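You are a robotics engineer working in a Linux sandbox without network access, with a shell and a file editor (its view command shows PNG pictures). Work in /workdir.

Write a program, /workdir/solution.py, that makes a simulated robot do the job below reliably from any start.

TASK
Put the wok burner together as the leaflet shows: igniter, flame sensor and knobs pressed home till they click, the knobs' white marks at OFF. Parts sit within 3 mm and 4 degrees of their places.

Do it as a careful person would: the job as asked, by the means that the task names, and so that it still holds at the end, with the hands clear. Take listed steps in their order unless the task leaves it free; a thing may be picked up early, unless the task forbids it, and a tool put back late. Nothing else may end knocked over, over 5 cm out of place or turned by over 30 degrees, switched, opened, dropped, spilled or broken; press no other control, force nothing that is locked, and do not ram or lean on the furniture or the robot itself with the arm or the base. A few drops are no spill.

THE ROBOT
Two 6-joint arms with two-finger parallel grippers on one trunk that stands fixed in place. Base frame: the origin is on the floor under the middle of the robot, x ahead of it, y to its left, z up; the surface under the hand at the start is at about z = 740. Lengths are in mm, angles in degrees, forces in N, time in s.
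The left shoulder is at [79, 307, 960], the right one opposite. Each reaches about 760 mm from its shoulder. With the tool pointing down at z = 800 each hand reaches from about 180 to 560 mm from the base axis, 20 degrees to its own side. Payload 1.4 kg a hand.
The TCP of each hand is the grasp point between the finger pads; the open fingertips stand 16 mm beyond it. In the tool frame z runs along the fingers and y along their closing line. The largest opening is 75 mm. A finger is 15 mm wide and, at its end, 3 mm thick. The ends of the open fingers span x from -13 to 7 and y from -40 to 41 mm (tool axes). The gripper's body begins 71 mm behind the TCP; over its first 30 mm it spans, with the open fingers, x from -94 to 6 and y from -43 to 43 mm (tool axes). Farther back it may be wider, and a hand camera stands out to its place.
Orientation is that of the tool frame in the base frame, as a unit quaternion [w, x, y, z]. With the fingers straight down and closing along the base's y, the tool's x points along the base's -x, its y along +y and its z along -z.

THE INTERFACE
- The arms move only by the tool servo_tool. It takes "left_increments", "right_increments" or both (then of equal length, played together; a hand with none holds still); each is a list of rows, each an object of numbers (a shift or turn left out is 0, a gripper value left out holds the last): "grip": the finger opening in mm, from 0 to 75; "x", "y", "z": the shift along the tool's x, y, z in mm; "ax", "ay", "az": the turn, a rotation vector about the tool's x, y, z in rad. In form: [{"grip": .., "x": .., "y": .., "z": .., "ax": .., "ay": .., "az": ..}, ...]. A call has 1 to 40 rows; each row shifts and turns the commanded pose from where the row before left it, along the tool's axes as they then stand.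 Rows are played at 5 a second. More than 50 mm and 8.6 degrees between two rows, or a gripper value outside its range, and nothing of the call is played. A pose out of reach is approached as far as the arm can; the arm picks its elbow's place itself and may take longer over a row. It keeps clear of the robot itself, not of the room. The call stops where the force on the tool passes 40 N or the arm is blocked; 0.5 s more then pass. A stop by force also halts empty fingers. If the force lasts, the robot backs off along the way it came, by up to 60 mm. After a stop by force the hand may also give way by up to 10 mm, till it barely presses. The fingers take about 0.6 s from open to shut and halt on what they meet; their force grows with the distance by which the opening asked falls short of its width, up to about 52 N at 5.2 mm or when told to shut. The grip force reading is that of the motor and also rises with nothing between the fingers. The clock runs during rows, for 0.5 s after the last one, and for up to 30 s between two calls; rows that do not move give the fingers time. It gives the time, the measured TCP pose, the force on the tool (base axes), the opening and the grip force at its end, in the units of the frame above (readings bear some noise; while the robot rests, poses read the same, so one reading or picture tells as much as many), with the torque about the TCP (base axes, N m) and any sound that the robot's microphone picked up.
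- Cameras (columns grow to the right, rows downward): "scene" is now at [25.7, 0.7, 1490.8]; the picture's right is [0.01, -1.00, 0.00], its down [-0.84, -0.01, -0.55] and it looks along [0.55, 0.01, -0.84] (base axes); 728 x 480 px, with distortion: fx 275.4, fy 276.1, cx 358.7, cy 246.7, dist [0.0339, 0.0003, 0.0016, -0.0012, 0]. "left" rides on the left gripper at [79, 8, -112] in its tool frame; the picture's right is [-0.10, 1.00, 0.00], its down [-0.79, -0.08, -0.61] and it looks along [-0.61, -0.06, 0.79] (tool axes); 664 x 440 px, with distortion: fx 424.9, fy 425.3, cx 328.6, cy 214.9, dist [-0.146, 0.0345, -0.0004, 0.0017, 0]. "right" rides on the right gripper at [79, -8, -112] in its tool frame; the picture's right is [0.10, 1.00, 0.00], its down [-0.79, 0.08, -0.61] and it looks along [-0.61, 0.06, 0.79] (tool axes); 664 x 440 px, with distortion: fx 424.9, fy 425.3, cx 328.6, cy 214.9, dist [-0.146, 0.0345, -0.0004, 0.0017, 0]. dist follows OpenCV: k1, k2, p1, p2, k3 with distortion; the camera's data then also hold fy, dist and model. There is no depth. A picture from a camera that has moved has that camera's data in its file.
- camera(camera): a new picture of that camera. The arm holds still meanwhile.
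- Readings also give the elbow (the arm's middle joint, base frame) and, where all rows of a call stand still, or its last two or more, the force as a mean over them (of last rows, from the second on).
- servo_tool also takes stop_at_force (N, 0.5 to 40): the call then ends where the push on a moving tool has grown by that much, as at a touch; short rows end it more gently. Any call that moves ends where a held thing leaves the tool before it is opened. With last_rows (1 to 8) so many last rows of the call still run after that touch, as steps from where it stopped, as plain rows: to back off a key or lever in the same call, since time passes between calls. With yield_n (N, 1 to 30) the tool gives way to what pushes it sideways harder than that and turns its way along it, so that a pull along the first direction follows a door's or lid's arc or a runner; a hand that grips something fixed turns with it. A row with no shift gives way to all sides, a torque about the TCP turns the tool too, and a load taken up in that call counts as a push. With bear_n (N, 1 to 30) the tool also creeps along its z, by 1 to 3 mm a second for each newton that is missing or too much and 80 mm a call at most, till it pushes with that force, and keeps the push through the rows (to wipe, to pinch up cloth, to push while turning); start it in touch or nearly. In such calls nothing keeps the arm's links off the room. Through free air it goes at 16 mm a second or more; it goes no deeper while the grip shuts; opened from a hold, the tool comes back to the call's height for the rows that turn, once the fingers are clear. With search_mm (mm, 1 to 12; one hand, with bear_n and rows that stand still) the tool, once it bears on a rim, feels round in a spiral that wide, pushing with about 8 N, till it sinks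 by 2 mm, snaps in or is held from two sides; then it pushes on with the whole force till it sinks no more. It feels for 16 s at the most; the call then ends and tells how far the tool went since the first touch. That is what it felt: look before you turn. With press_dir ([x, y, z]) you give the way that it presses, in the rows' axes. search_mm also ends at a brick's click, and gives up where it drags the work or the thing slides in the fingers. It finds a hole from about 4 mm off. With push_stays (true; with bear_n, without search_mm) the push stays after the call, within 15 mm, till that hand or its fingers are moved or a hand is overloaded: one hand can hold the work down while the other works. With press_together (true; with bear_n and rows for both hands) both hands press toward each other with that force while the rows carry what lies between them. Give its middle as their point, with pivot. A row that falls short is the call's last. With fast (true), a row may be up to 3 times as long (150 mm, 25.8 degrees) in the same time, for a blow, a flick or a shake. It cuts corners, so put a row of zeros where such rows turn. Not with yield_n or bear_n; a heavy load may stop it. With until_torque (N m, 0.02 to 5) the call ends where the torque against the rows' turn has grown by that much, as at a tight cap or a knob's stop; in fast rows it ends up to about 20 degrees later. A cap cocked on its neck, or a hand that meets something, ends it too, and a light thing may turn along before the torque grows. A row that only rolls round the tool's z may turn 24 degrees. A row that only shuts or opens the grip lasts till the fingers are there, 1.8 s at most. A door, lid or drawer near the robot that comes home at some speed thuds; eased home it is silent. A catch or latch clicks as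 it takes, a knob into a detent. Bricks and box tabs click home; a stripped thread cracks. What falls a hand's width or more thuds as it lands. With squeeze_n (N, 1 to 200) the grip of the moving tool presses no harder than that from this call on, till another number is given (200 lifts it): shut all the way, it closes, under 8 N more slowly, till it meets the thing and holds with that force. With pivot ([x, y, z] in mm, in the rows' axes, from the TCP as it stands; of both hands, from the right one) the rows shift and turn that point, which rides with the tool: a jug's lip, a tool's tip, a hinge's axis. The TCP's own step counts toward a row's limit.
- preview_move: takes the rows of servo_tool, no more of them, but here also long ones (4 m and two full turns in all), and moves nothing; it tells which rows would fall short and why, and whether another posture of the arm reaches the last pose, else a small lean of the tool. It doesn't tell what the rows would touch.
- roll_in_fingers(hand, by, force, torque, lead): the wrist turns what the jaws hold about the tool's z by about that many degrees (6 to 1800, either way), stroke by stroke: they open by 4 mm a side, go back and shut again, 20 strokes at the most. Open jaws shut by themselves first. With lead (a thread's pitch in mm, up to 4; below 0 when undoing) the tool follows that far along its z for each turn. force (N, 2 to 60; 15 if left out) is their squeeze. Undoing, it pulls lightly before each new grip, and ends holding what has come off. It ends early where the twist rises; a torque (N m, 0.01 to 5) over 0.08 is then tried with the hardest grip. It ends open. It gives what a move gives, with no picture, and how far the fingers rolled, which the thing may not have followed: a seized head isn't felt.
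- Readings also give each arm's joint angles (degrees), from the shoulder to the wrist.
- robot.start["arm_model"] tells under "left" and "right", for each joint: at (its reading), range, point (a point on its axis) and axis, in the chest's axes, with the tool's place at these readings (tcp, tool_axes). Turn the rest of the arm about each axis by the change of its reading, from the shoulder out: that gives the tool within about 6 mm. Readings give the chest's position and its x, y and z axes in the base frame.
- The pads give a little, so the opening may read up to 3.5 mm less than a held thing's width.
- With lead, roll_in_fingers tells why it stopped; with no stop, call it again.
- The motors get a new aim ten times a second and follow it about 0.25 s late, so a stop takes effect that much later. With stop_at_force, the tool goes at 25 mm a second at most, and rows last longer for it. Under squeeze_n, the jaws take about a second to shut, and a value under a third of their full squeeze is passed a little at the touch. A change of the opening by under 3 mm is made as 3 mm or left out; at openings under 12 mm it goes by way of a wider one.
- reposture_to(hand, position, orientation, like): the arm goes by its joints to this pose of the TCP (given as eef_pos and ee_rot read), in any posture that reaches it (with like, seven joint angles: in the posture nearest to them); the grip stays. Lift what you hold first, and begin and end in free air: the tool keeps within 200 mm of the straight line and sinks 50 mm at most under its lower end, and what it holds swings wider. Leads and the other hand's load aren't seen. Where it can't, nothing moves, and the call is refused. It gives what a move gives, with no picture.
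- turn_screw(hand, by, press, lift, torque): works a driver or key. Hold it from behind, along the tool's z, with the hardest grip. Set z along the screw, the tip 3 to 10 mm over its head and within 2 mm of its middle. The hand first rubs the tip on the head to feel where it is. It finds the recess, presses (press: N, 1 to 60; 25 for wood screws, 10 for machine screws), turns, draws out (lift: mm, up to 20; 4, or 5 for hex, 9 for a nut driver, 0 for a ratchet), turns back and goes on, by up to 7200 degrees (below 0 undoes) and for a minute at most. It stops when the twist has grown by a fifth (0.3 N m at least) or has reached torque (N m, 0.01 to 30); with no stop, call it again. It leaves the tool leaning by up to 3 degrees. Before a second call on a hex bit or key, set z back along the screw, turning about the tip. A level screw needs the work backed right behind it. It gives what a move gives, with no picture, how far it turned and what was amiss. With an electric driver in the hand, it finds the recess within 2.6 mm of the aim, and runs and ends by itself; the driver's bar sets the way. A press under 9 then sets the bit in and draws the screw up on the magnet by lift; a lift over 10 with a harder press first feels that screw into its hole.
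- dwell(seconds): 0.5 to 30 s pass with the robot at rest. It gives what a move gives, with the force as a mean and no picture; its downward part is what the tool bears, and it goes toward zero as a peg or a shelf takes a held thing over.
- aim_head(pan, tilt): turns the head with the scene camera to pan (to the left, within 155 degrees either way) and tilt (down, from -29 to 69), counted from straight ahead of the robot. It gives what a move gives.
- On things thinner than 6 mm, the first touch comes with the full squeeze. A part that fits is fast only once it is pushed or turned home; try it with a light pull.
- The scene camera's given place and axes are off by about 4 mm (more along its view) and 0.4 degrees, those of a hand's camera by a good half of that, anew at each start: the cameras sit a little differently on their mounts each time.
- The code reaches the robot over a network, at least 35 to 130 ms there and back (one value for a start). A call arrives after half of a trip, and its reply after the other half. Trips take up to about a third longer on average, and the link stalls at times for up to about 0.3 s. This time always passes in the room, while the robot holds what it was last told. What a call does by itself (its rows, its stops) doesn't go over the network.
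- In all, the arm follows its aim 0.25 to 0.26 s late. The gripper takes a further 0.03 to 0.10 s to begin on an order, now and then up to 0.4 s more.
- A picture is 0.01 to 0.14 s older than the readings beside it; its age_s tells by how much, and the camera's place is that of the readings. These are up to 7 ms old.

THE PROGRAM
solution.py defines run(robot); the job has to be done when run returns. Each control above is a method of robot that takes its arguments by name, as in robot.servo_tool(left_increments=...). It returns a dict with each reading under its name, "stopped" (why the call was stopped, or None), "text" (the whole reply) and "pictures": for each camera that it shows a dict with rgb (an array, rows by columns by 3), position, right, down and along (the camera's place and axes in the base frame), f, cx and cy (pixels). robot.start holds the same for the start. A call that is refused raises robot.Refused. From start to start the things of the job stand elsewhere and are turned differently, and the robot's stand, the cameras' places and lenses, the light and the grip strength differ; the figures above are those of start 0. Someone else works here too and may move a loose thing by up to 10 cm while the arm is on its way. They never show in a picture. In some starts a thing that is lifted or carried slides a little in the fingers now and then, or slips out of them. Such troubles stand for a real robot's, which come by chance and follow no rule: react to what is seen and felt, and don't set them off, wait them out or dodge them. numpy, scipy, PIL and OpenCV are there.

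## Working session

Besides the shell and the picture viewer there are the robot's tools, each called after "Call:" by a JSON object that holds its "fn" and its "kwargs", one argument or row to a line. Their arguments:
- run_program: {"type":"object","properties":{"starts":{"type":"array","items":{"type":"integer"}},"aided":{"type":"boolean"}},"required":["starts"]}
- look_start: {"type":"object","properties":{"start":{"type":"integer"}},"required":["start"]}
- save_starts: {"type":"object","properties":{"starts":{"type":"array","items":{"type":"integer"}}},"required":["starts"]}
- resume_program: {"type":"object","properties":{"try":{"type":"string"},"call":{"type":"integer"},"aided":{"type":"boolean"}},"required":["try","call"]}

Start 0 reads:
time_s: 0.0
left_eef_pos: [293.9, 414.6, 992.4]
left_ee_rot: [0.001, 0.001, 1.0, 0.006]
left_wrist_force: [0.1, -0.2, 1.1]
left_wrist_torque: [0.0, 0.02, -0.02]
left_opening: 75.0
left_grasp_force: 0.1
left_joint angles: [-22.1, 5.9, 0.0, 95.6, 78.2, 90.6, -22.2]
left_elbow: [104.1, 317.8, 1223.0]
right_eef_pos: [321.5, -228.5, 992.1]
right_ee_rot: [-0.001, 0.001, 1.0, 0.003]
right_wrist_force: [-0.7, -0.2, -0.4]
right_wrist_torque: [0.02, 0.0, 0.04]
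right_opening: 75.0
right_grasp_force: 0.0
right_joint angles: [13.0, 9.2, 0.0, 91.9, 79.0, 89.7, 13.1]
right_elbow: [119.9, -286.1, 1220.9]
chest position: [-0.1, 0.0, 960.2]
chest axes: [[1.0, -0.0002, 0.0], [0.0002, 1.0, 0.0], [0.0, 0.0, 1.0]]
head pan, tilt: [0.6, 56.9]
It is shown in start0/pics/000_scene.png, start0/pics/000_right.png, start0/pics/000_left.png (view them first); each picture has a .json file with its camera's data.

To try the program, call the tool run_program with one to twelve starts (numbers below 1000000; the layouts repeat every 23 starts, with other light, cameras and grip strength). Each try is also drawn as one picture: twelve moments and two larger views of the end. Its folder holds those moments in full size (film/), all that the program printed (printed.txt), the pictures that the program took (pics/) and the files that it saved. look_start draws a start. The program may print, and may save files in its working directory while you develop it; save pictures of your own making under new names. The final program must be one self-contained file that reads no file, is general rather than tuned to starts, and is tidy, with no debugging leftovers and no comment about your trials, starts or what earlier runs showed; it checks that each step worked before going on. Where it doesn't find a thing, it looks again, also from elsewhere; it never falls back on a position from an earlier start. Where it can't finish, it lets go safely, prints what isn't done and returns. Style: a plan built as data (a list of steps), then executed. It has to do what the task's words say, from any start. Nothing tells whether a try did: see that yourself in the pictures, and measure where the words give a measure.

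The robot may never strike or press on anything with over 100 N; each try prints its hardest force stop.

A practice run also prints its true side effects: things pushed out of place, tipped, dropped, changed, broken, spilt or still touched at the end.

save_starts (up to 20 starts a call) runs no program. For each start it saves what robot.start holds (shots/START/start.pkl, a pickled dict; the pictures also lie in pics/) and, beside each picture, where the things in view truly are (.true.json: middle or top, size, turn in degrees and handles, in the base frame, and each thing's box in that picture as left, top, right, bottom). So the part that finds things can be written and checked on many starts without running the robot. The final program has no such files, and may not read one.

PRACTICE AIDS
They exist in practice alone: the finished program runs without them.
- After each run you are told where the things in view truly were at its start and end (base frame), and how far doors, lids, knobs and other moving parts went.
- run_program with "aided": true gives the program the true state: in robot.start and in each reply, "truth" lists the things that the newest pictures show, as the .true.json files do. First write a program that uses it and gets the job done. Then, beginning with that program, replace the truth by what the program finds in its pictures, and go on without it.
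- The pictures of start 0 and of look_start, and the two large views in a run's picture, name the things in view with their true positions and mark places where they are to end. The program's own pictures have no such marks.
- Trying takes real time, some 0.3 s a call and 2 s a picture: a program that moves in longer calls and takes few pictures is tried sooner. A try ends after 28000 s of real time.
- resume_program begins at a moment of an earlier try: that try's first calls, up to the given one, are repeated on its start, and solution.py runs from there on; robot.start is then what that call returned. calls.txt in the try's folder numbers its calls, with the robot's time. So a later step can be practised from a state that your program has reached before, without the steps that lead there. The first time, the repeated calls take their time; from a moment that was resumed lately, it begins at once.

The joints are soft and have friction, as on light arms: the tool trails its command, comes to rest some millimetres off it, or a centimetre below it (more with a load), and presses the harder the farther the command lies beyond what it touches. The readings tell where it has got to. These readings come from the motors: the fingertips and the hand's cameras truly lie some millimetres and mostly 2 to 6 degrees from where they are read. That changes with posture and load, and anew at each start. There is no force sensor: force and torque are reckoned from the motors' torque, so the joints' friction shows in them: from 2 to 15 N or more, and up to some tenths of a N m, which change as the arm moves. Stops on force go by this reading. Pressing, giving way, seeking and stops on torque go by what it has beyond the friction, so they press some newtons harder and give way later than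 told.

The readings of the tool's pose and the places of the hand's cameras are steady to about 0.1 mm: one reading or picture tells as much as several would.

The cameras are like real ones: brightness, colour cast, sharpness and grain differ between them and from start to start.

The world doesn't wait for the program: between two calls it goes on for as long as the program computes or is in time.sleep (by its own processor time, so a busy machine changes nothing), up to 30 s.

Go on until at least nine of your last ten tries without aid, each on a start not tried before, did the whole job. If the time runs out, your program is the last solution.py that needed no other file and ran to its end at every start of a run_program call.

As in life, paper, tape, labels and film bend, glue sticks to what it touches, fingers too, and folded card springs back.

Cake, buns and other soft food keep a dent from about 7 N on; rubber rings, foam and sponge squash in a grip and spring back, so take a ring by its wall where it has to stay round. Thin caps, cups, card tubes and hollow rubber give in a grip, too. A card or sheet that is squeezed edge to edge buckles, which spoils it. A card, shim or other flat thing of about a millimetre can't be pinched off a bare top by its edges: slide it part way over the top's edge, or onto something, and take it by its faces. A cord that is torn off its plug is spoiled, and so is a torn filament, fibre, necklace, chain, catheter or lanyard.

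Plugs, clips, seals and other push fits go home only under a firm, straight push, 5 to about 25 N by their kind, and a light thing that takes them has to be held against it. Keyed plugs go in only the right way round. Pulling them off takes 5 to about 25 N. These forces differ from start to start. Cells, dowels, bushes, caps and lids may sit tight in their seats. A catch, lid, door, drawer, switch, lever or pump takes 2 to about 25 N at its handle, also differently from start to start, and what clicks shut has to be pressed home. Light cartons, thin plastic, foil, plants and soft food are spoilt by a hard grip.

```bash
cd /workdir && ls -laR . | head -50 && cat start0/pics/*.json
```

```text
.:
total 16
drwxr-xr-x  4 agent agent 4096 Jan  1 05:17 .
drwxr-xr-x 22 root  root  4096 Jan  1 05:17 ..
drwxr-xr-x  2 agent agent 4096 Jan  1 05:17 pics
drwxr-xr-x  3 agent agent 4096 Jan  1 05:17 start0

./pics:
total 8
drwxr-xr-x 2 agent agent 4096 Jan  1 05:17 .
drwxr-xr-x 4 agent agent 4096 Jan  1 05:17 ..

./start0:
total 12
drwxr-xr-x 3 agent agent 4096 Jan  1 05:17 .
drwxr-xr-x 4 agent agent 4096 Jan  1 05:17 ..
drwxr-xr-x 2 agent agent 4096 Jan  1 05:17 pics

./start0/pics:
total 1208
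drwxr-xr-x 2 agent agent   4096 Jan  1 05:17 .
drwxr-xr-x 3 agent agent   4096 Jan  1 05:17 ..
-rw-r--r-- 1 agent agent    274 Jan  1  1970 000_left.json
-rw-r--r-- 1 agent agent 363290 Jan  1  1970 000_left.png
-rw-r--r-- 1 agent agent    274 Jan  1  1970 000_right.json
-rw-r--r-- 1 agent agent 325766 Jan  1  1970 000_right.png
-rw-r--r-- 1 agent agent    268 Jan  1  1970 000_scene.json
-rw-r--r-- 1 agent agent 521453 Jan  1  1970 000_scene.png
{"position": [214.3, 422.2, 1104.4], "right": [0.1004, 0.9949, 0.0114], "down": [0.7867, -0.0864, 0.6114], "along": [0.6092, -0.0525, -0.7913], "f": 424.9, "cx": 328.6, "cy": 214.9, "fy": 425.3, "dist": [-0.146, 0.0345, -0.0004, 0.0017, 0], "model": "radial", "age_s": 0.03}{"position": [241.8, -236.6, 1104.4], "right": [-0.0957, 0.9954, 0.0039], "down": [0.7886, 0.0734, 0.6105], "along": [0.6074, 0.0616, -0.792], "f": 424.9, "cx": 328.6, "cy": 214.9, "fy": 425.3, "dist": [-0.146, 0.0345, -0.0004, 0.0017, 0], "model": "radial", "age_s": 0.028}{"position": [25.7, 0.7, 1490.8], "right": [0.0096, -1.0, 0.0], "down": [-0.8376, -0.0081, -0.5462], "along": [0.5462, 0.0053, -0.8376], "f": 275.4, "cx": 358.7, "cy": 246.7, "fy": 276.1, "dist": [0.0339, 0.0003, 0.0016, -0.0012, 0], "model": "radial", "age_s": 0.032}
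```

View /workdir/start0/pics/000_scene.png

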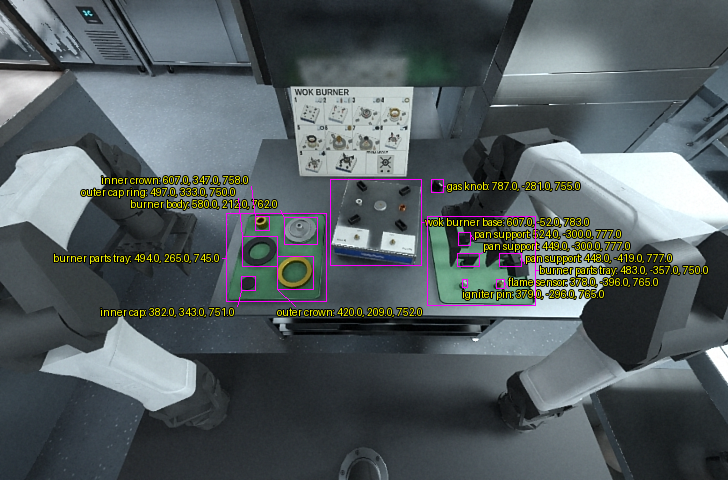

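View /workdir/start0/pics/000_right.png

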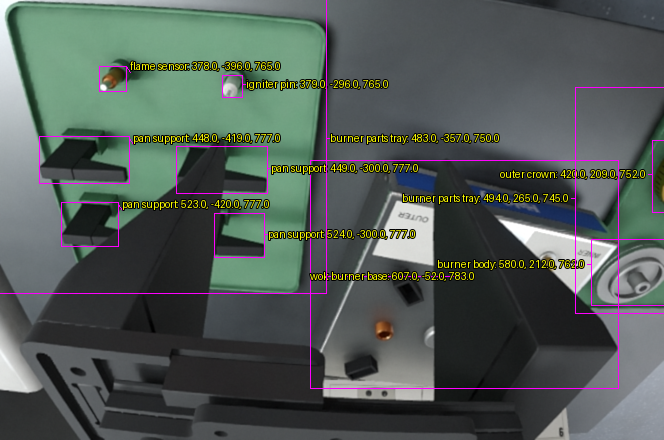

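View /workdir/start0/pics/000_left.png

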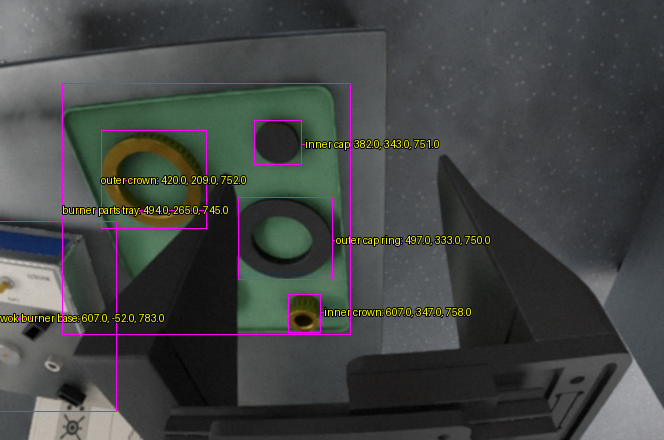

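Call:
{"fn": "save_starts", "kwargs": {
  "starts": [0,1,2,3,4,5,6,7,8,9,10,11]
}}

```text
shots/0: start.pkl, pics/000_scene.true.json, pics/000_right.true.json, pics/000_left.true.json
shots/1: start.pkl, pics/000_scene.true.json, pics/000_right.true.json, pics/000_left.true.json
shots/2: start.pkl, pics/000_scene.true.json, pics/000_right.true.json, pics/000_left.true.json
shots/3: start.pkl, pics/000_scene.true.json, pics/000_right.true.json, pics/000_left.true.json
shots/4: start.pkl, pics/000_scene.true.json, pics/000_right.true.json, pics/000_left.true.json
shots/5: start.pkl, pics/000_scene.true.json, pics/000_right.true.json, pics/000_left.true.json
shots/6: start.pkl, pics/000_scene.true.json, pics/000_right.true.json, pics/000_left.true.json
shots/7: start.pkl, pics/000_scene.true.json, pics/000_right.true.json, pics/000_left.true.json
shots/8: start.pkl, pics/000_scene.true.json, pics/000_right.true.json, pics/000_left.true.json
shots/9: start.pkl, pics/000_scene.true.json, pics/000_right.true.json, pics/000_left.true.json
shots/10: start.pkl, pics/000_scene.true.json, pics/000_right.true.json, pics/000_left.true.json
shots/11: start.pkl, pics/000_scene.true.json, pics/000_right.true.json, pics/000_left.true.json
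```

Call:
{"fn": "look_start", "kwargs": {
  "start": 1
}}

```text
time_s: 0.0
left_eef_pos: [260.9, 79.6, 992.8]
left_ee_rot: [0.0, 0.001, 1.0, -0.003]
left_wrist_force: [-0.7, -0.1, 0.5]
left_wrist_torque: [0.01, 0.03, 0.03]
left_opening: 75.0
left_grasp_force: 0.0
left_joint angles: [41.8, 12.4, 0.0, 87.9, 79.4, 89.7, 41.8]
left_elbow: [117.1, 249.0, 1217.8]
right_eef_pos: [231.4, -499.4, 991.4]
right_ee_rot: [0.0, 0.002, 1.0, -0.006]
right_wrist_force: [-0.2, 0.6, -1.0]
right_wrist_torque: [0.0, -0.01, -0.01]
right_opening: 75.0
right_grasp_force: 0.0
right_joint angles: [-42.5, 4.3, 0.0, 97.6, 77.7, 90.5, -42.3]
right_elbow: [89.0, -327.1, 1223.0]
chest position: [-0.1, 0.0, 960.1]
chest axes: [[1.0, -0.0002, 0.0], [0.0002, 1.0, 0.0], [0.0, 0.0, 1.0]]
head pan, tilt: [-0.4, 58.4]
pictures: runs/002_start1/pics/000_scene.png, runs/002_start1/pics/000_right.png, runs/002_start1/pics/000_left.png
```

```bash
cd /workdir && cat shots/0/pics/000_scene.true.json; echo; python3 -c "
import pickle
d=pickle.load(open('shots/0/start.pkl','rb'))
for k,v in d.items():
    if k=='pictures':
        for c,p in v.items(): print(c,{a:(b if a!='rgb' else b.shape) for a,b in p.items()})
    else: print(k,':',v)
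"; nproc; free -g; python3 -c "import cv2,scipy,numpy,sys;print(cv2.__version__,scipy.__version__,numpy.__version__,sys.version)"; pip list 2>/dev/null
```

```text
{"time_s": 0.0, "things": [{"name": "wok burner base", "centre": [607.0, -52.0, 783.0], "size": [260.0, 290.0, 86.0], "yaw": -99.0, "tilt": 0, "foot_top_z": [740.0, 826.0], "box": [330, 179, 421, 265]}, {"name": "burner body", "centre": [580.0, 212.0, 762.0], "size": [104.0, 104.0, 36.0], "yaw": -89.0, "tilt": 0, "foot_top_z": [744.0, 780.0], "box": [284, 217, 317, 244]}, {"name": "outer crown", "centre": [420.0, 209.0, 752.0], "size": [104.0, 104.0, 17.0], "yaw": -89.0, "tilt": 0, "foot_top_z": [744.0, 761.0], "box": [277, 256, 313, 289]}, {"name": "outer cap ring", "centre": [497.0, 333.0, 750.0], "size": [108.0, 108.0, 13.0], "yaw": -89.0, "tilt": 0, "foot_top_z": [744.0, 757.0], "box": [242, 236, 277, 266]}, {"name": "inner crown", "centre": [607.0, 347.0, 758.0], "size": [38.0, 38.0, 28.0], "yaw": -89.0, "tilt": 0, "foot_top_z": [744.0, 772.0], "box": [255, 216, 269, 230]}, {"name": "inner cap", "centre": [382.0, 343.0, 751.0], "size": [42.0, 42.0, 14.0], "yaw": -89.0, "tilt": 0, "foot_top_z": [744.0, 758.0], "box": [241, 276, 255, 290]}, {"name": "pan support", "centre": [449.0, -300.0, 777.0], "size": [75.0, 12.0, 66.0], "yaw": -91.0, "tilt": 0, "foot_top_z": [744.0, 810.0], "box": [457, 253, 479, 266]}, {"name": "pan support", "centre": [448.0, -419.0, 777.0], "size": [75.0, 12.0, 66.0], "yaw": -91.0, "tilt": 0, "foot_top_z": [744.0, 810.0], "box": [499, 253, 521, 266]}, {"name": "pan support", "centre": [524.0, -300.0, 777.0], "size": [75.0, 12.0, 66.0], "yaw": -91.0, "tilt": 0, "foot_top_z": [744.0, 810.0], "box": [458, 232, 470, 245]}, {"name": "pan support", "centre": [523.0, -420.0, 777.0], "size":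 [75.0, 12.0, 66.0], "yaw": -91.0, "tilt": 0, "foot_top_z": [744.0, 810.0]}, {"name": "igniter pin", "centre": [379.0, -296.0, 765.0], "size": [12.0, 12.0, 42.0], "yaw": -91.0, "tilt": 0, "foot_top_z": [744.0, 786.0], "box": [462, 279, 467, 287]}, {"name": "flame sensor", "centre": [378.0, -396.0, 765.0], "size": [12.0, 12.0, 42.0], "yaw": -91.0, "tilt": 0, "foot_top_z": [744.0, 786.0], "box": [496, 279, 504, 288]}, {"name": "gas knob", "centre": [787.0, -281.0, 755.0], "size": [42.0, 42.0, 30.0], "yaw": 121.0, "tilt": 0, "foot_top_z": [740.0, 770.0], "box": [431, 179, 443, 192]}, {"name": "burner parts tray", "centre": [483.0, -357.0, 750.0], "size": [270.0, 320.0, 20.0], "yaw": -91.0, "tilt": 0, "foot_top_z": [740.0, 760.0], "box": [427, 216, 535, 305]}, {"name": "burner parts tray", "centre": [494.0, 265.0, 745.0], "size": [270.0, 320.0, 11.0], "yaw": -89.0, "tilt": 0, "foot_top_z": [740.0, 751.0], "box": [226, 213, 326, 301]}]}
stopped : None
text : time_s: 0.0
left_eef_pos: [293.9, 414.6, 992.4]
left_ee_rot: [0.001, 0.001, 1.0, 0.006]
left_wrist_force: [0.1, -0.2, 1.1]
left_wrist_torque: [0.0, 0.02, -0.02]
left_opening: 75.0
left_grasp_force: 0.1
left_joint angles: [-22.1, 5.9, 0.0, 95.6, 78.2, 90.6, -22.2]
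left_elbow: [104.1, 317.8, 1223.0]
right_eef_pos: [321.5, -228.5, 992.1]
right_ee_rot: [-0.001, 0.001, 1.0, 0.003]
right_wrist_force: [-0.7, -0.2, -0.4]
right_wrist_torque: [0.02, 0.0, 0.04]
right_opening: 75.0
right_grasp_force: 0.0
right_joint angles: [13.0, 9.2, 0.0, 91.9, 79.0, 89.7, 13.1]
right_elbow: [119.9, -286.1, 1220.9]
chest position: [-0.1, 0.0, 960.2]
chest axes: [[1.0, -0.0002, 0.0], [0.0002, 1.0, 0.0], [0.0, 0.0, 1.0]]
head pan, tilt: [0.6, 56.9]
time_s : 0.0
left_eef_pos : [293.9, 414.6, 992.4]
left_ee_rot : [0.001, 0.001, 1.0, 0.006]
left_wrist_force : [0.1, -0.2, 1.1]
left_wrist_torque : [0.0, 0.02, -0.02]
left_opening : 75.0
left_grasp_force : 0.1
left_joint angles : [-22.1, 5.9, 0.0, 95.6, 78.2, 90.6, -22.2]
left_elbow : [104.1, 317.8, 1223.0]
right_eef_pos : [321.5, -228.5, 992.1]
right_ee_rot : [-0.001, 0.001, 1.0, 0.003]
right_wrist_force : [-0.7, -0.2, -0.4]
right_wrist_torque : [0.02, 0.0, 0.04]
right_opening : 75.0
right_grasp_force : 0.0
right_joint angles : [13.0, 9.2, 0.0, 91.9, 79.0, 89.7, 13.1]
right_elbow : [119.9, -286.1, 1220.9]
chest position : [-0.1, 0.0, 960.2]
chest axes : [[1.0, -0.0002, 0.0], [0.0002, 1.0, 0.0], [0.0, 0.0, 1.0]]
head pan, tilt : [0.6, 56.9]
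scene {'position': array([2.5700e+01, 7.0000e-01, 1.4908e+03]), 'right': array([ 0.0096, -1.    ,  0.    ]), 'down': array([-0.8376, -0.0081, -0.5462]), 'along': array([ 0.5462,  0.0053, -0.8376]), 'f': 275.4, 'cx': 358.7, 'cy': 246.7, 'fy': 276.1, 'dist': array([ 0.0339,  0.0003,  0.0016, -0.0012,  0.    ]), 'model': 'radial', 'age_s': 0.032, 'rgb': (480, 728, 3)}
right {'position': array([ 241.8, -236.6, 1104.4]), 'right': array([-0.0957,  0.9954,  0.0039]), 'down': array([0.7886, 0.0734, 0.6105]), 'along': array([ 0.6074,  0.0616, -0.792 ]), 'f': 424.9, 'cx': 328.6, 'cy': 214.9, 'fy': 425.3, 'dist': array([-0.146 ,  0.0345, -0.0004,  0.0017,  0.    ]), 'model': 'radial', 'age_s': 0.028, 'rgb': (440, 664, 3)}
left {'position': array([ 214.3,  422.2, 1104.4]), 'right': array([0.1004, 0.9949, 0.0114]), 'down': array([ 0.7867, -0.0864,  0.6114]), 'along': array([ 0.6092, -0.0525, -0.7913]), 'f': 424.9, 'cx': 328.6, 'cy': 214.9, 'fy': 425.3, 'dist': array([-0.146 ,  0.0345, -0.0004,  0.0017,  0.    ]), 'model': 'radial', 'age_s': 0.03, 'rgb': (440, 664, 3)}
arm_model : {'left': {'at': [-22.07, 5.89, 0.0, 95.57, 78.23, 90.61, -22.16], 'range': [[-148.0, 173.0], [-88.0, 118.0], [0.0, 0.0], [2.0, 175.0], [-88.0, 88.0], [2.0, 178.0], [-118.0, 118.0]], 'point': [[60.0, 300.0, -40.9], [78.5, 307.5, 0.0], [78.5, 307.5, 0.0], [103.6, 317.7, 262.6], [337.2, 412.3, 272.7], [374.2, 427.4, 198.9], [337.6, 412.9, 163.4]], 'axis': [[0.0, 0.0, -1.0], [-0.3757, 0.9268, 0.0], [0.0, 0.0, 0.0], [-0.3757, 0.9268, 0.0], [-0.3757, 0.9268, 0.0], [0.9267, 0.3757, 0.0054], [-0.001, -0.0119, 0.9999]], 'slides': [False, False, False, False, False, False, False], 'tcp': [293.7, 414.6, 32.4], 'tool_axes': [[-1.0, 0.0017, -0.0009], [0.0017, 0.9999, 0.0119], [0.001, 0.0119, -0.9999]]}, 'right': {'at': [13.05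, 9.17, 0.0, 91.92, 78.96, 89.72, 13.1], 'range': [[-148.0, 173.0], [-88.0, 118.0], [0.0, 0.0], [2.0, 175.0], [-88.0, 88.0], [2.0, 178.0], [-118.0, 118.0]], 'point': [[60.0, -300.0, -40.9], [79.5, -295.5, 0.0], [79.5, -295.5, 0.0], [120.5, -286.0, 260.6], [365.9, -229.1, 272.4], [404.3, -220.2, 198.4], [365.8, -228.9, 163.1]], 'axis': [[0.0, 0.0, 1.0], [-0.2258, 0.9742, 0.0], [0.0, 0.0, 0.0], [-0.2258, 0.9742, 0.0], [-0.2258, 0.9742, 0.0], [-0.9742, -0.2258, 0.0008], [-0.0019, 0.0046, -1.0]], 'slides': [False, False, False, False, False, False, False], 'tcp': [321.5, -228.3, 32.2], 'tool_axes': [[-1.0, 0.0008, 0.0019], [0.0008, 1.0, 0.0046], [-0.0019, 0.0046, -1.0]]}}
2
               total        used        free      shared  buff/cache   available
Mem:               3           0           3           0           0           3
Swap:              0           0           0
4.12.0 1.16.1 2.3.5 3.13.15 (main, Aug  5 2026, 12:25:43) [GCC 15.3.0]
```

View /workdir/runs/002_start1/pics/000_scene.png

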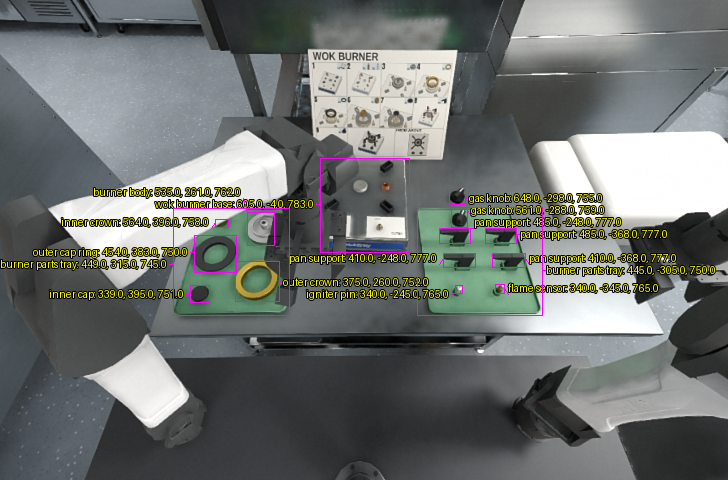

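Call:
{"fn": "save_starts", "kwargs": {
  "starts": [12,13,14,15,16,17,18,19,20,21,22]
}}

```text
shots/12: start.pkl, pics/000_scene.true.json, pics/000_right.true.json, pics/000_left.true.json
shots/13: start.pkl, pics/000_scene.true.json, pics/000_right.true.json, pics/000_left.true.json
shots/14: start.pkl, pics/000_scene.true.json, pics/000_right.true.json, pics/000_left.true.json
shots/15: start.pkl, pics/000_scene.true.json, pics/000_right.true.json, pics/000_left.true.json
shots/16: start.pkl, pics/000_scene.true.json, pics/000_right.true.json, pics/000_left.true.json
shots/17: start.pkl, pics/000_scene.true.json, pics/000_right.true.json, pics/000_left.true.json
shots/18: start.pkl, pics/000_scene.true.json, pics/000_right.true.json, pics/000_left.true.json
shots/19: start.pkl, pics/000_scene.true.json, pics/000_right.true.json, pics/000_left.true.json
shots/20: start.pkl, pics/000_scene.true.json, pics/000_right.true.json, pics/000_left.true.json
shots/21: start.pkl, pics/000_scene.true.json, pics/000_right.true.json, pics/000_left.true.json
shots/22: start.pkl, pics/000_scene.true.json, pics/000_right.true.json, pics/000_left.true.json
```

```bash
cd /workdir && python3 -c "
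import json,pickle,glob
for s in range(23):
    th={}
    import os
    if not os.path.exists(f'shots/{s}'): continue
    for c in ['scene','left','right']:
        for t in json.load(open(f'shots/{s}/pics/000_{c}.true.json'))['things']:
            th[(t['name'],tuple(t['centre']))]=t
    d=pickle.load(open(f'shots/{s}/start.pkl','rb'))
    print('==',s,d['left_eef_pos'],d['right_eef_pos'],d['head pan, tilt'])
    print('   '+' | '.join(f\"{k[0][:12]} {[int(v) for v in k[1]]} {int(t['yaw'])}\" for k,t in sorted(th.items()) if k[0] in ('wok burner base','gas knob','burner parts tray','burner body','igniter pin','flame sensor') or 'leaf' in k[0]))
"
```

```text
== 0 [293.9, 414.6, 992.4] [321.5, -228.5, 992.1] [0.6, 56.9]
   burner body [580, 212, 762] -89 | burner parts [483, -357, 750] -91 | burner parts [494, 265, 745] -89 | flame sensor [378, -396, 765] -91 | gas knob [787, -281, 755] 121 | igniter pin [379, -296, 765] -91 | wok burner b [607, -52, 783] -99
== 1 [260.9, 79.6, 992.8] [231.4, -499.4, 991.4] [-0.4, 58.4]
   burner body [535, 261, 762] -90 | burner parts [445, -305, 750] -90 | burner parts [449, 315, 745] -90 | flame sensor [340, -345, 765] -90 | gas knob [561, -288, 759] -119 | gas knob [648, -298, 755] -134 | igniter pin [340, -245, 765] -90 | wok burner b [605, -4, 783] -93Traceback (most recent call last):
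  File "<string>", line 11, in <module>
    print('==',s,d['left_eef_pos'],d['right_eef_pos'],d['head pan, tilt'])
                                                      ~^^^^^^^^^^^^^^^^^^
KeyError: 'head pan, tilt'
```

```bash
cd /workdir && ls shots && python3 -c "
import json,pickle,glob,os
for s in range(23):
    th={}
    if not os.path.exists(f'shots/{s}'): continue
    for c in ['scene','left','right']:
        for t in json.load(open(f'shots/{s}/pics/000_{c}.true.json'))['things']:
            th[(t['name'],tuple(t['centre']))]=t
    d=pickle.load(open(f'shots/{s}/start.pkl','rb'))
    print('==',s,d['left_eef_pos'],d['right_eef_pos'],d.get('head pan, tilt'), d['chest position'], d['pictures']['scene']['position'], d['pictures']['scene']['rgb'].shape, d['pictures']['left']['rgb'].shape)
    print('   '+' | '.join(f\"{k[0][:12]} {[int(v) for v in k[1]]} {int(t['yaw'])}\" for k,t in sorted(th.items()) if k[0] in ('wok burner base','gas knob','burner parts tray','burner body','igniter pin','flame sensor') or 'leaf' in k[0]))
"
```

```text
0
1
10
11
12
13
14
15
16
17
18
19
2
20
21
22
3
4
5
6
7
8
9
== 0 [293.9, 414.6, 992.4] [321.5, -228.5, 992.1] [0.6, 56.9] [-0.1, 0.0, 960.2] [2.5700e+01 7.0000e-01 1.4908e+03] (480, 728, 3) (440, 664, 3)
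   burner body [580, 212, 762] -89 | burner parts [483, -357, 750] -91 | burner parts [494, 265, 745] -89 | flame sensor [378, -396, 765] -91 | gas knob [787, -281, 755] 121 | igniter pin [379, -296, 765] -91 | wok burner b [607, -52, 783] -99
== 1 [260.9, 79.6, 992.8] [231.4, -499.4, 991.4] [-0.4, 58.4] [-0.1, 0.0, 960.1] [ 2.3200e+01 -5.0000e-01  1.4904e+03] (480, 728, 3) (440, 664, 3)
   burner body [535, 261, 762] -90 | burner parts [445, -305, 750] -90 | burner parts [449, 315, 745] -90 | flame sensor [340, -345, 765] -90 | gas knob [561, -288, 759] -119 | gas knob [648, -298, 755] -134 | igniter pin [340, -245, 765] -90 | wok burner b [605, -4, 783] -93
== 2 [284.4, 428.3, 1016.7] [234.5, -497.3, 991.3] None [0.1, -0.0, 959.9] [  -10.7 -2667.   1717.7] (480, 728, 3) (440, 664, 3)
   burner body [579, 262, 762] -89 | burner parts [494, 317, 745] -89 | burner parts [495, -305, 750] -90 | flame sensor [390, -345, 765] -90 | gas knob [630, -385, 759] -167 | gas knob [693, -283, 755] -151 | igniter pin [390, -245, 765] -90 | wok burner b [612, -5, 783] -97
== 3 [281.4, 435.1, 989.1] [240.2, -492.2, 992.4] [14.1, 53.5] [-0.0, 0.0, 960.0] [  26.2   18.1 1496.6] (480, 728, 3) (440, 664, 3)
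   burner body [587, 258, 762] -93 | burner parts [491, -305, 750] -91 | burner parts [505, 317, 745] -93 | flame sensor [385, -344, 765] -91 | gas knob [619, -356, 759] 60 | gas knob [700, -230, 755] -134 | igniter pin [387, -244, 765] -91 | wok burner b [631, 16, 783] -87
== 4 [271.6, 447.5, 1023.0] [251.1, -477.2, 992.5] [7.0, 47.9] [-0.1, -0.0, 960.0] [  33.2    9.7 1504.1] (480, 728, 3) (440, 664, 3)
   burner body [580, 300, 762] -90 | burner parts [495, -255, 750] -90 | burner parts [495, 355, 745] -90 | flame sensor [390, -295, 765] -90 | gas knob [622, -210, 759] 42 | gas knob [731, -224, 755] 60 | igniter pin [390, -195, 765] -90 | wok burner b [625, 51, 783] 177
== 5 [306.3, 133.1, 992.5] [251.6, -470.6, 1028.7] [14.4, 48.8] [-0.2, -0.1, 960.1] [  30.4   19.7 1502.9] (480, 728, 3) (440, 664, 3)
   burner body [583, 303, 762] -92 | burner parts [486, -249, 750] -88 | burner parts [500, 362, 745] -92 | flame sensor [382, -293, 765] -88 | gas knob [622, -312, 759] 88 | gas knob [693, -185, 755] 18 | igniter pin [378, -193, 765] -88 | wok burner b [642, 55, 783] -92
== 6 [254.8, 471.1, 990.7] [267.8, -453.8, 1029.4] [10.8, 49.1] [-0.1, -0.1, 960.0] [  31.2   14.8 1502.4] (480, 728, 3) (440, 664, 3)
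   burner body [573, 358, 762] -90 | burner parts [483, -201, 750] -89 | burner parts [488, 414, 745] -90 | flame sensor [378, -241, 765] -89 | gas knob [604, -262, 759] 141 | gas knob [708, -119, 755] 165 | igniter pin [377, -141, 765] -89 | wok burner b [616, 109, 783] -91
== 7 [306.5, 135.0, 992.0] [252.6, -476.6, 990.4] [11.7, 58.0] [0.0, -0.2, 959.8] [  22.1   14.1 1490.9] (480, 728, 3) (440, 664, 3)
   burner body [576, 302, 762] -87 | burner parts [487, 352, 745] -87 | burner parts [495, -255, 750] -90 | flame sensor [390, -295, 765] -90 | gas knob [630, -319, 759] 140 | gas knob [689, -182, 755] 38 | igniter pin [390, -195, 765] -90 | wok burner b [630, 51, 783] -92
== 8 [312.3, 113.6, 992.0] [266.8, -459.5, 991.4] None [-0.1, 0.2, 960.1] [-4579.5  3213.7  2309.7] (480, 728, 3) (440, 664, 3)
   burner body [531, 350, 762] -95 | burner parts [445, -205, 750] -90 | burner parts [451, 412, 745] -95 | flame sensor [340, -245, 765] -90 | gas knob [567, -294, 759] -142 | igniter pin [340, -145, 765] -90 | wok burner b [603, 110, 783] -93
== 9 [315.7, 108.3, 993.3] [253.6, -475.4, 1025.7] [10.8, 63.8] [-0.0, -0.0, 960.0] [  15.5   11.7 1484.2] (480, 728, 3) (440, 664, 3)
   burner body [592, 315, 762] -83 | burner parts [495, -255, 750] -90 | burner parts [501, 359, 745] -83 | flame sensor [390, -295, 765] -90 | gas knob [621, -160, 759] -42 | gas knob [701, -264, 755] 93 | igniter pin [390, -195, 765] -90 | wok burner b [626, 46, 783] -87
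== 10 [304.9, 133.1, 992.2] [248.7, -478.2, 990.4] [2.3, 55.3] [0.0, -0.2, 960.1] [  26.4    3.  1494.2] (480, 728, 3) (440, 664, 3)
   burner body [592, 311, 762] -88 | burner parts [495, -255, 750] -90 | burner parts [505, 363, 745] -88 | flame sensor [390, -295, 765] -90 | gas knob [599, -344, 759] 71 | gas knob [610, -237, 759] 89 | igniter pin [390, -195, 765] -90 | wok burner b [637, 48, 783] -95
== 11 [296.2, 151.0, 992.7] [264.3, -456.6, 1016.5] [18.1, 63.2] [-0.1, -0.1, 959.9] [  14.4   19.7 1484.9] (480, 728, 3) (440, 664, 3)
   burner body [544, 368, 762] -85 | burner parts [438, -207, 750] -87 | burner parts [454, 415, 745] -85 | flame sensor [335, -252, 765] -87 | gas knob [571, -163, 759] -92 | gas knob [642, -216, 755] 50 | igniter pin [330, -152, 765] -87 | wok burner b [600, 102, 783] -93
== 12 [280.9, 433.5, 989.1] [296.8, -151.4, 992.1] [-2.4, 56.1] [0.0, -0.0, 960.1] [  25.8   -2.9 1492.7] (480, 728, 3) (440, 664, 3)
   burner body [580, 250, 762] -90 | burner parts [495, -305, 750] -90 | burner parts [495, 305, 745] -90 | flame sensor [390, -345, 765] -90 | gas knob [630, -208, 759] 134 | igniter pin [390, -245, 765] -90 | wok burner b [616, 9, 783] -88
== 13 [284.2, 429.3, 991.1] [337.1, -258.5, 992.2] [-0.6, 58.1] [0.0, 0.1, 960.1] [ 2.3400e+01 -8.0000e-01  1.4907e+03] (480, 728, 3) (440, 664, 3)
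   burner body [542, 242, 762] -96 | burner parts [445, -305, 750] -90 | burner parts [463, 306, 745] -96 | flame sensor [340, -345, 765] -90 | gas knob [580, -232, 759] -89 | gas knob [581, -376, 759] 51 | igniter pin [340, -245, 765] -90 | wok burner b [595, 7, 783] -89
== 14 [274.3, 443.1, 990.0] [244.1, -479.3, 1012.9] [9.2, 57.7] [-0.1, -0.1, 960.0] [  24.3   11.4 1489.2] (480, 728, 3) (440, 664, 3)
   burner body [596, 289, 762] -96 | burner parts [495, -255, 750] -90 | burner parts [517, 353, 745] -96 | flame sensor [390, -295, 765] -90 | gas knob [600, -263, 759] 19 | gas knob [700, -280, 755] 119 | igniter pin [390, -195, 765] -90 | wok burner b [639, 49, 783] -91
== 15 [284.8, 427.4, 990.8] [232.3, -492.7, 992.1] [2.1, 57.9] [-0.1, 0.1, 959.7] [  23.6    2.5 1490.9] (480, 728, 3) (440, 664, 3)
   burner body [586, 265, 762] -88 | burner parts [495, -305, 750] -90 | burner parts [499, 317, 745] -88 | flame sensor [390, -345, 765] -90 | gas knob [630, -370, 759] -16 | gas knob [700, -308, 755] -88 | igniter pin [390, -245, 765] -90 | wok burner b [635, -2, 783] -94
== 16 [309.4, 123.4, 992.5] [251.2, -477.0, 992.1] [1.3, 60.7] [0.1, 0.1, 959.9] [  20.4    1.5 1487.7] (480, 728, 3) (440, 664, 3)
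   burner body [582, 299, 762] -89 | burner parts [495, -255, 750] -90 | burner parts [496, 353, 745] -89 | flame sensor [390, -295, 765] -90 | gas knob [605, -195, 759] -90 | gas knob [694, -294, 755] 31 | igniter pin [390, -195, 765] -90 | wok burner b [615, 52, 783] -82
== 17 [298.4, 147.8, 992.5] [314.5, -113.9, 992.5] [6.0, 54.6] [0.1, 0.0, 960.0] [  26.7    7.6 1495. ] (480, 728, 3) (440, 664, 3)
   burner body [580, 350, 762] -90 | burner parts [495, -205, 750] -90 | burner parts [495, 405, 745] -90 | flame sensor [390, -245, 765] -90 | gas knob [627, -312, 759] 126 | gas knob [724, -234, 755] -102 | igniter pin [390, -145, 765] -90 | wok burner b [652, 117, 783] -91
== 18 [307.7, 128.8, 992.4] [265.2, -454.5, 989.6] [7.8, 49.8] [0.1, -0.1, 960.0] [  31.2   10.6 1501.5] (480, 728, 3) (440, 664, 3)
   burner body [597, 352, 762] -86 | burner parts [491, -199, 750] -88 | burner parts [508, 401, 745] -86 | flame sensor [387, -243, 765] -88 | gas knob [610, -275, 759] 67 | gas knob [729, -122, 755] 44 | igniter pin [384, -143, 765] -88 | wok burner b [597, 97, 783] -92
== 19 [256.9, 464.6, 1015.1] [266.3, -461.3, 991.7] [15.2, 51.1] [0.1, -0.1, 960.1] [  28.    20.1 1499.7] (480, 728, 3) (440, 664, 3)
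   burner body [575, 350, 762] -91 | burner parts [491, 407, 745] -91 | burner parts [495, -205, 750] -90 | flame sensor [390, -245, 765] -90 | gas knob [619, -193, 759] 106 | gas knob [697, -158, 755] -21 | igniter pin [390, -145, 765] -90 | wok burner b [637, 97, 783] -82
== 20 [283.6, 176.0, 1022.7] [279.3, -443.9, 990.8] [27.7, 58.7] [-0.0, 0.0, 959.9] [  14.9   32.  1490.1] (480, 728, 3) (440, 664, 3)
   burner body [572, 395, 762] -90 | burner parts [487, 450, 745] -90 | burner parts [495, -155, 750] -90 | flame sensor [390, -195, 765] -90 | gas knob [627, -132, 759] -12 | gas knob [754, -211, 755] 7 | igniter pin [390, -95, 765] -90 | wok burner b [606, 150, 783] -93
== 21 [256.6, 463.6, 1016.2] [266.2, -459.2, 990.4] [4.4, 53.0] [-0.1, 0.0, 960.0] [  28.7    5.7 1497.2] (480, 728, 3) (440, 664, 3)
   burner body [580, 358, 762] -89 | burner parts [485, -208, 750] -92 | burner parts [494, 412, 745] -89 | flame sensor [378, -244, 765] -92 | gas knob [614, -249, 759] -124 | gas knob [694, -167, 755] -69 | igniter pin [382, -144, 765] -92 | wok burner b [649, 108, 783] -86
== 22 [306.4, 132.0, 993.6] [302.0, -145.5, 994.7] [3.7, 54.6] [-0.1, -0.1, 960.0] [  27.1    4.7 1495.2] (480, 728, 3) (440, 664, 3)
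   burner body [593, 302, 762] -90 | burner parts [495, -255, 750] -90 | burner parts [508, 357, 745] -90 | flame sensor [390, -295, 765] -90 | gas knob [608, -241, 759] -40 | gas knob [624, -154, 759] 19 | igniter pin [390, -195, 765] -90 | wok burner b [658, 53, 783] 5
```

```bash
cd /workdir && mkdir -p tmp && python3 -c "
import pickle,numpy as np,cv2
ims=[]
for s in range(23):
    d=pickle.load(open(f'shots/{s}/start.pkl','rb'))
    im=d['pictures']['scene']['rgb'][:,:,::-1].copy()
    cv2.putText(im,str(s),(10,30),0,1,(0,255,255),2)
    ims.append(im)
    if s in (2,8): print(d['text']); print({k:v for k,v in d['pictures']['scene'].items() if k!='rgb'}); print(d['pictures'].keys())
cv2.imwrite('tmp/a.png',np.vstack([np.hstack([ims[2],ims[8]]),np.hstack([ims[4],ims[22]])]))
ims.append(ims[0]*0)
sm=[cv2.resize(i[60:360,140:590],(400,267),interpolation=cv2.INTER_AREA) for i in ims]
cv2.imwrite('tmp/b.png',np.vstack([np.hstack(sm[i*4:i*4+4]) for i in range(6)]))
"
```

```text
time_s: 0.0
left_eef_pos: [284.4, 428.3, 1016.7]
left_ee_rot: [0.0, 0.0, 1.0, 0.007]
left_wrist_force: [-0.5, -0.7, 0.4]
left_wrist_torque: [0.01, -0.04, 0.01]
left_opening: 75.0
left_grasp_force: 0.0
left_joint angles: [-25.2, 5.7, 0.0, 90.3, 83.7, 90.7, -25.1]
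left_elbow: [102.2, 320.0, 1223.0]
right_eef_pos: [234.5, -497.3, 991.3]
right_ee_rot: [-0.001, 0.0, 1.0, -0.007]
right_wrist_force: [-0.5, 0.2, -0.5]
right_wrist_torque: [0.02, 0.02, 0.01]
right_opening: 75.0
right_grasp_force: 0.1
right_joint angles: [-41.7, 4.4, 0.0, 97.4, 77.7, 90.7, -41.7]
right_elbow: [90.1, -327.1, 1222.8]
chest position: [0.1, -0.0, 959.9]
chest axes: [[1.0, -0.0002, 0.0], [0.0002, 1.0, 0.0], [0.0, 0.0, 1.0]]
{'position': array([  -10.7, -2667. ,  1717.7]), 'right': array([ 0.9773, -0.2117,  0.    ]), 'down': array([-0.0624, -0.288 , -0.9556]), 'along': array([ 0.2023,  0.9339, -0.2947]), 'f': 652.8, 'cx': 358.7, 'cy': 246.7, 'fy': 654.3, 'dist': array([ 0.0339,  0.0003,  0.0016, -0.0012,  0.    ]), 'model': 'radial', 'age_s': 0.113}
dict_keys(['scene', 'right', 'left'])
time_s: 0.0
left_eef_pos: [312.3, 113.6, 992.0]
left_ee_rot: [-0.004, 0.002, 1.0, 0.006]
left_wrist_force: [-1.0, -0.3, 0.1]
left_wrist_torque: [-0.03, 0.01, 0.0]
left_opening: 75.0
left_grasp_force: 0.2
left_joint angles: [32.3, 18.1, 0.0, 80.9, 81.8, 90.3, 32.1]
left_elbow: [146.1, 245.0, 1211.0]
right_eef_pos: [266.8, -459.5, 991.4]
right_ee_rot: [0.001, 0.001, 1.0, -0.006]
right_wrist_force: [0.4, 0.3, 0.2]
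right_wrist_torque: [-0.01, -0.03, -0.03]
right_opening: 75.0
right_grasp_force: 0.1
right_joint angles: [-32.2, 5.1, 0.0, 96.7, 77.8, 90.5, -32.1]
right_elbow: [97.0, -323.0, 1223.2]
chest position: [-0.1, 0.2, 960.1]
chest axes: [[1.0, -0.0002, 0.0], [0.0002, 1.0, 0.0], [0.0, 0.0, 1.0]]
{'position': array([-4579.5,  3213.7,  2309.7]), 'right': array([-0.9933, -0.1159,  0.    ]), 'down': array([-0.0492,  0.4216, -0.9055]), 'along': array([ 0.1049, -0.8994, -0.4244]), 'f': 208.8, 'cx': 358.7, 'cy': 246.7, 'fy': 209.3, 'dist': array([ 0.0339,  0.0003,  0.0016, -0.0012,  0.    ]), 'model': 'radial', 'age_s': 0.094}
dict_keys(['scene', 'right', 'left'])
```

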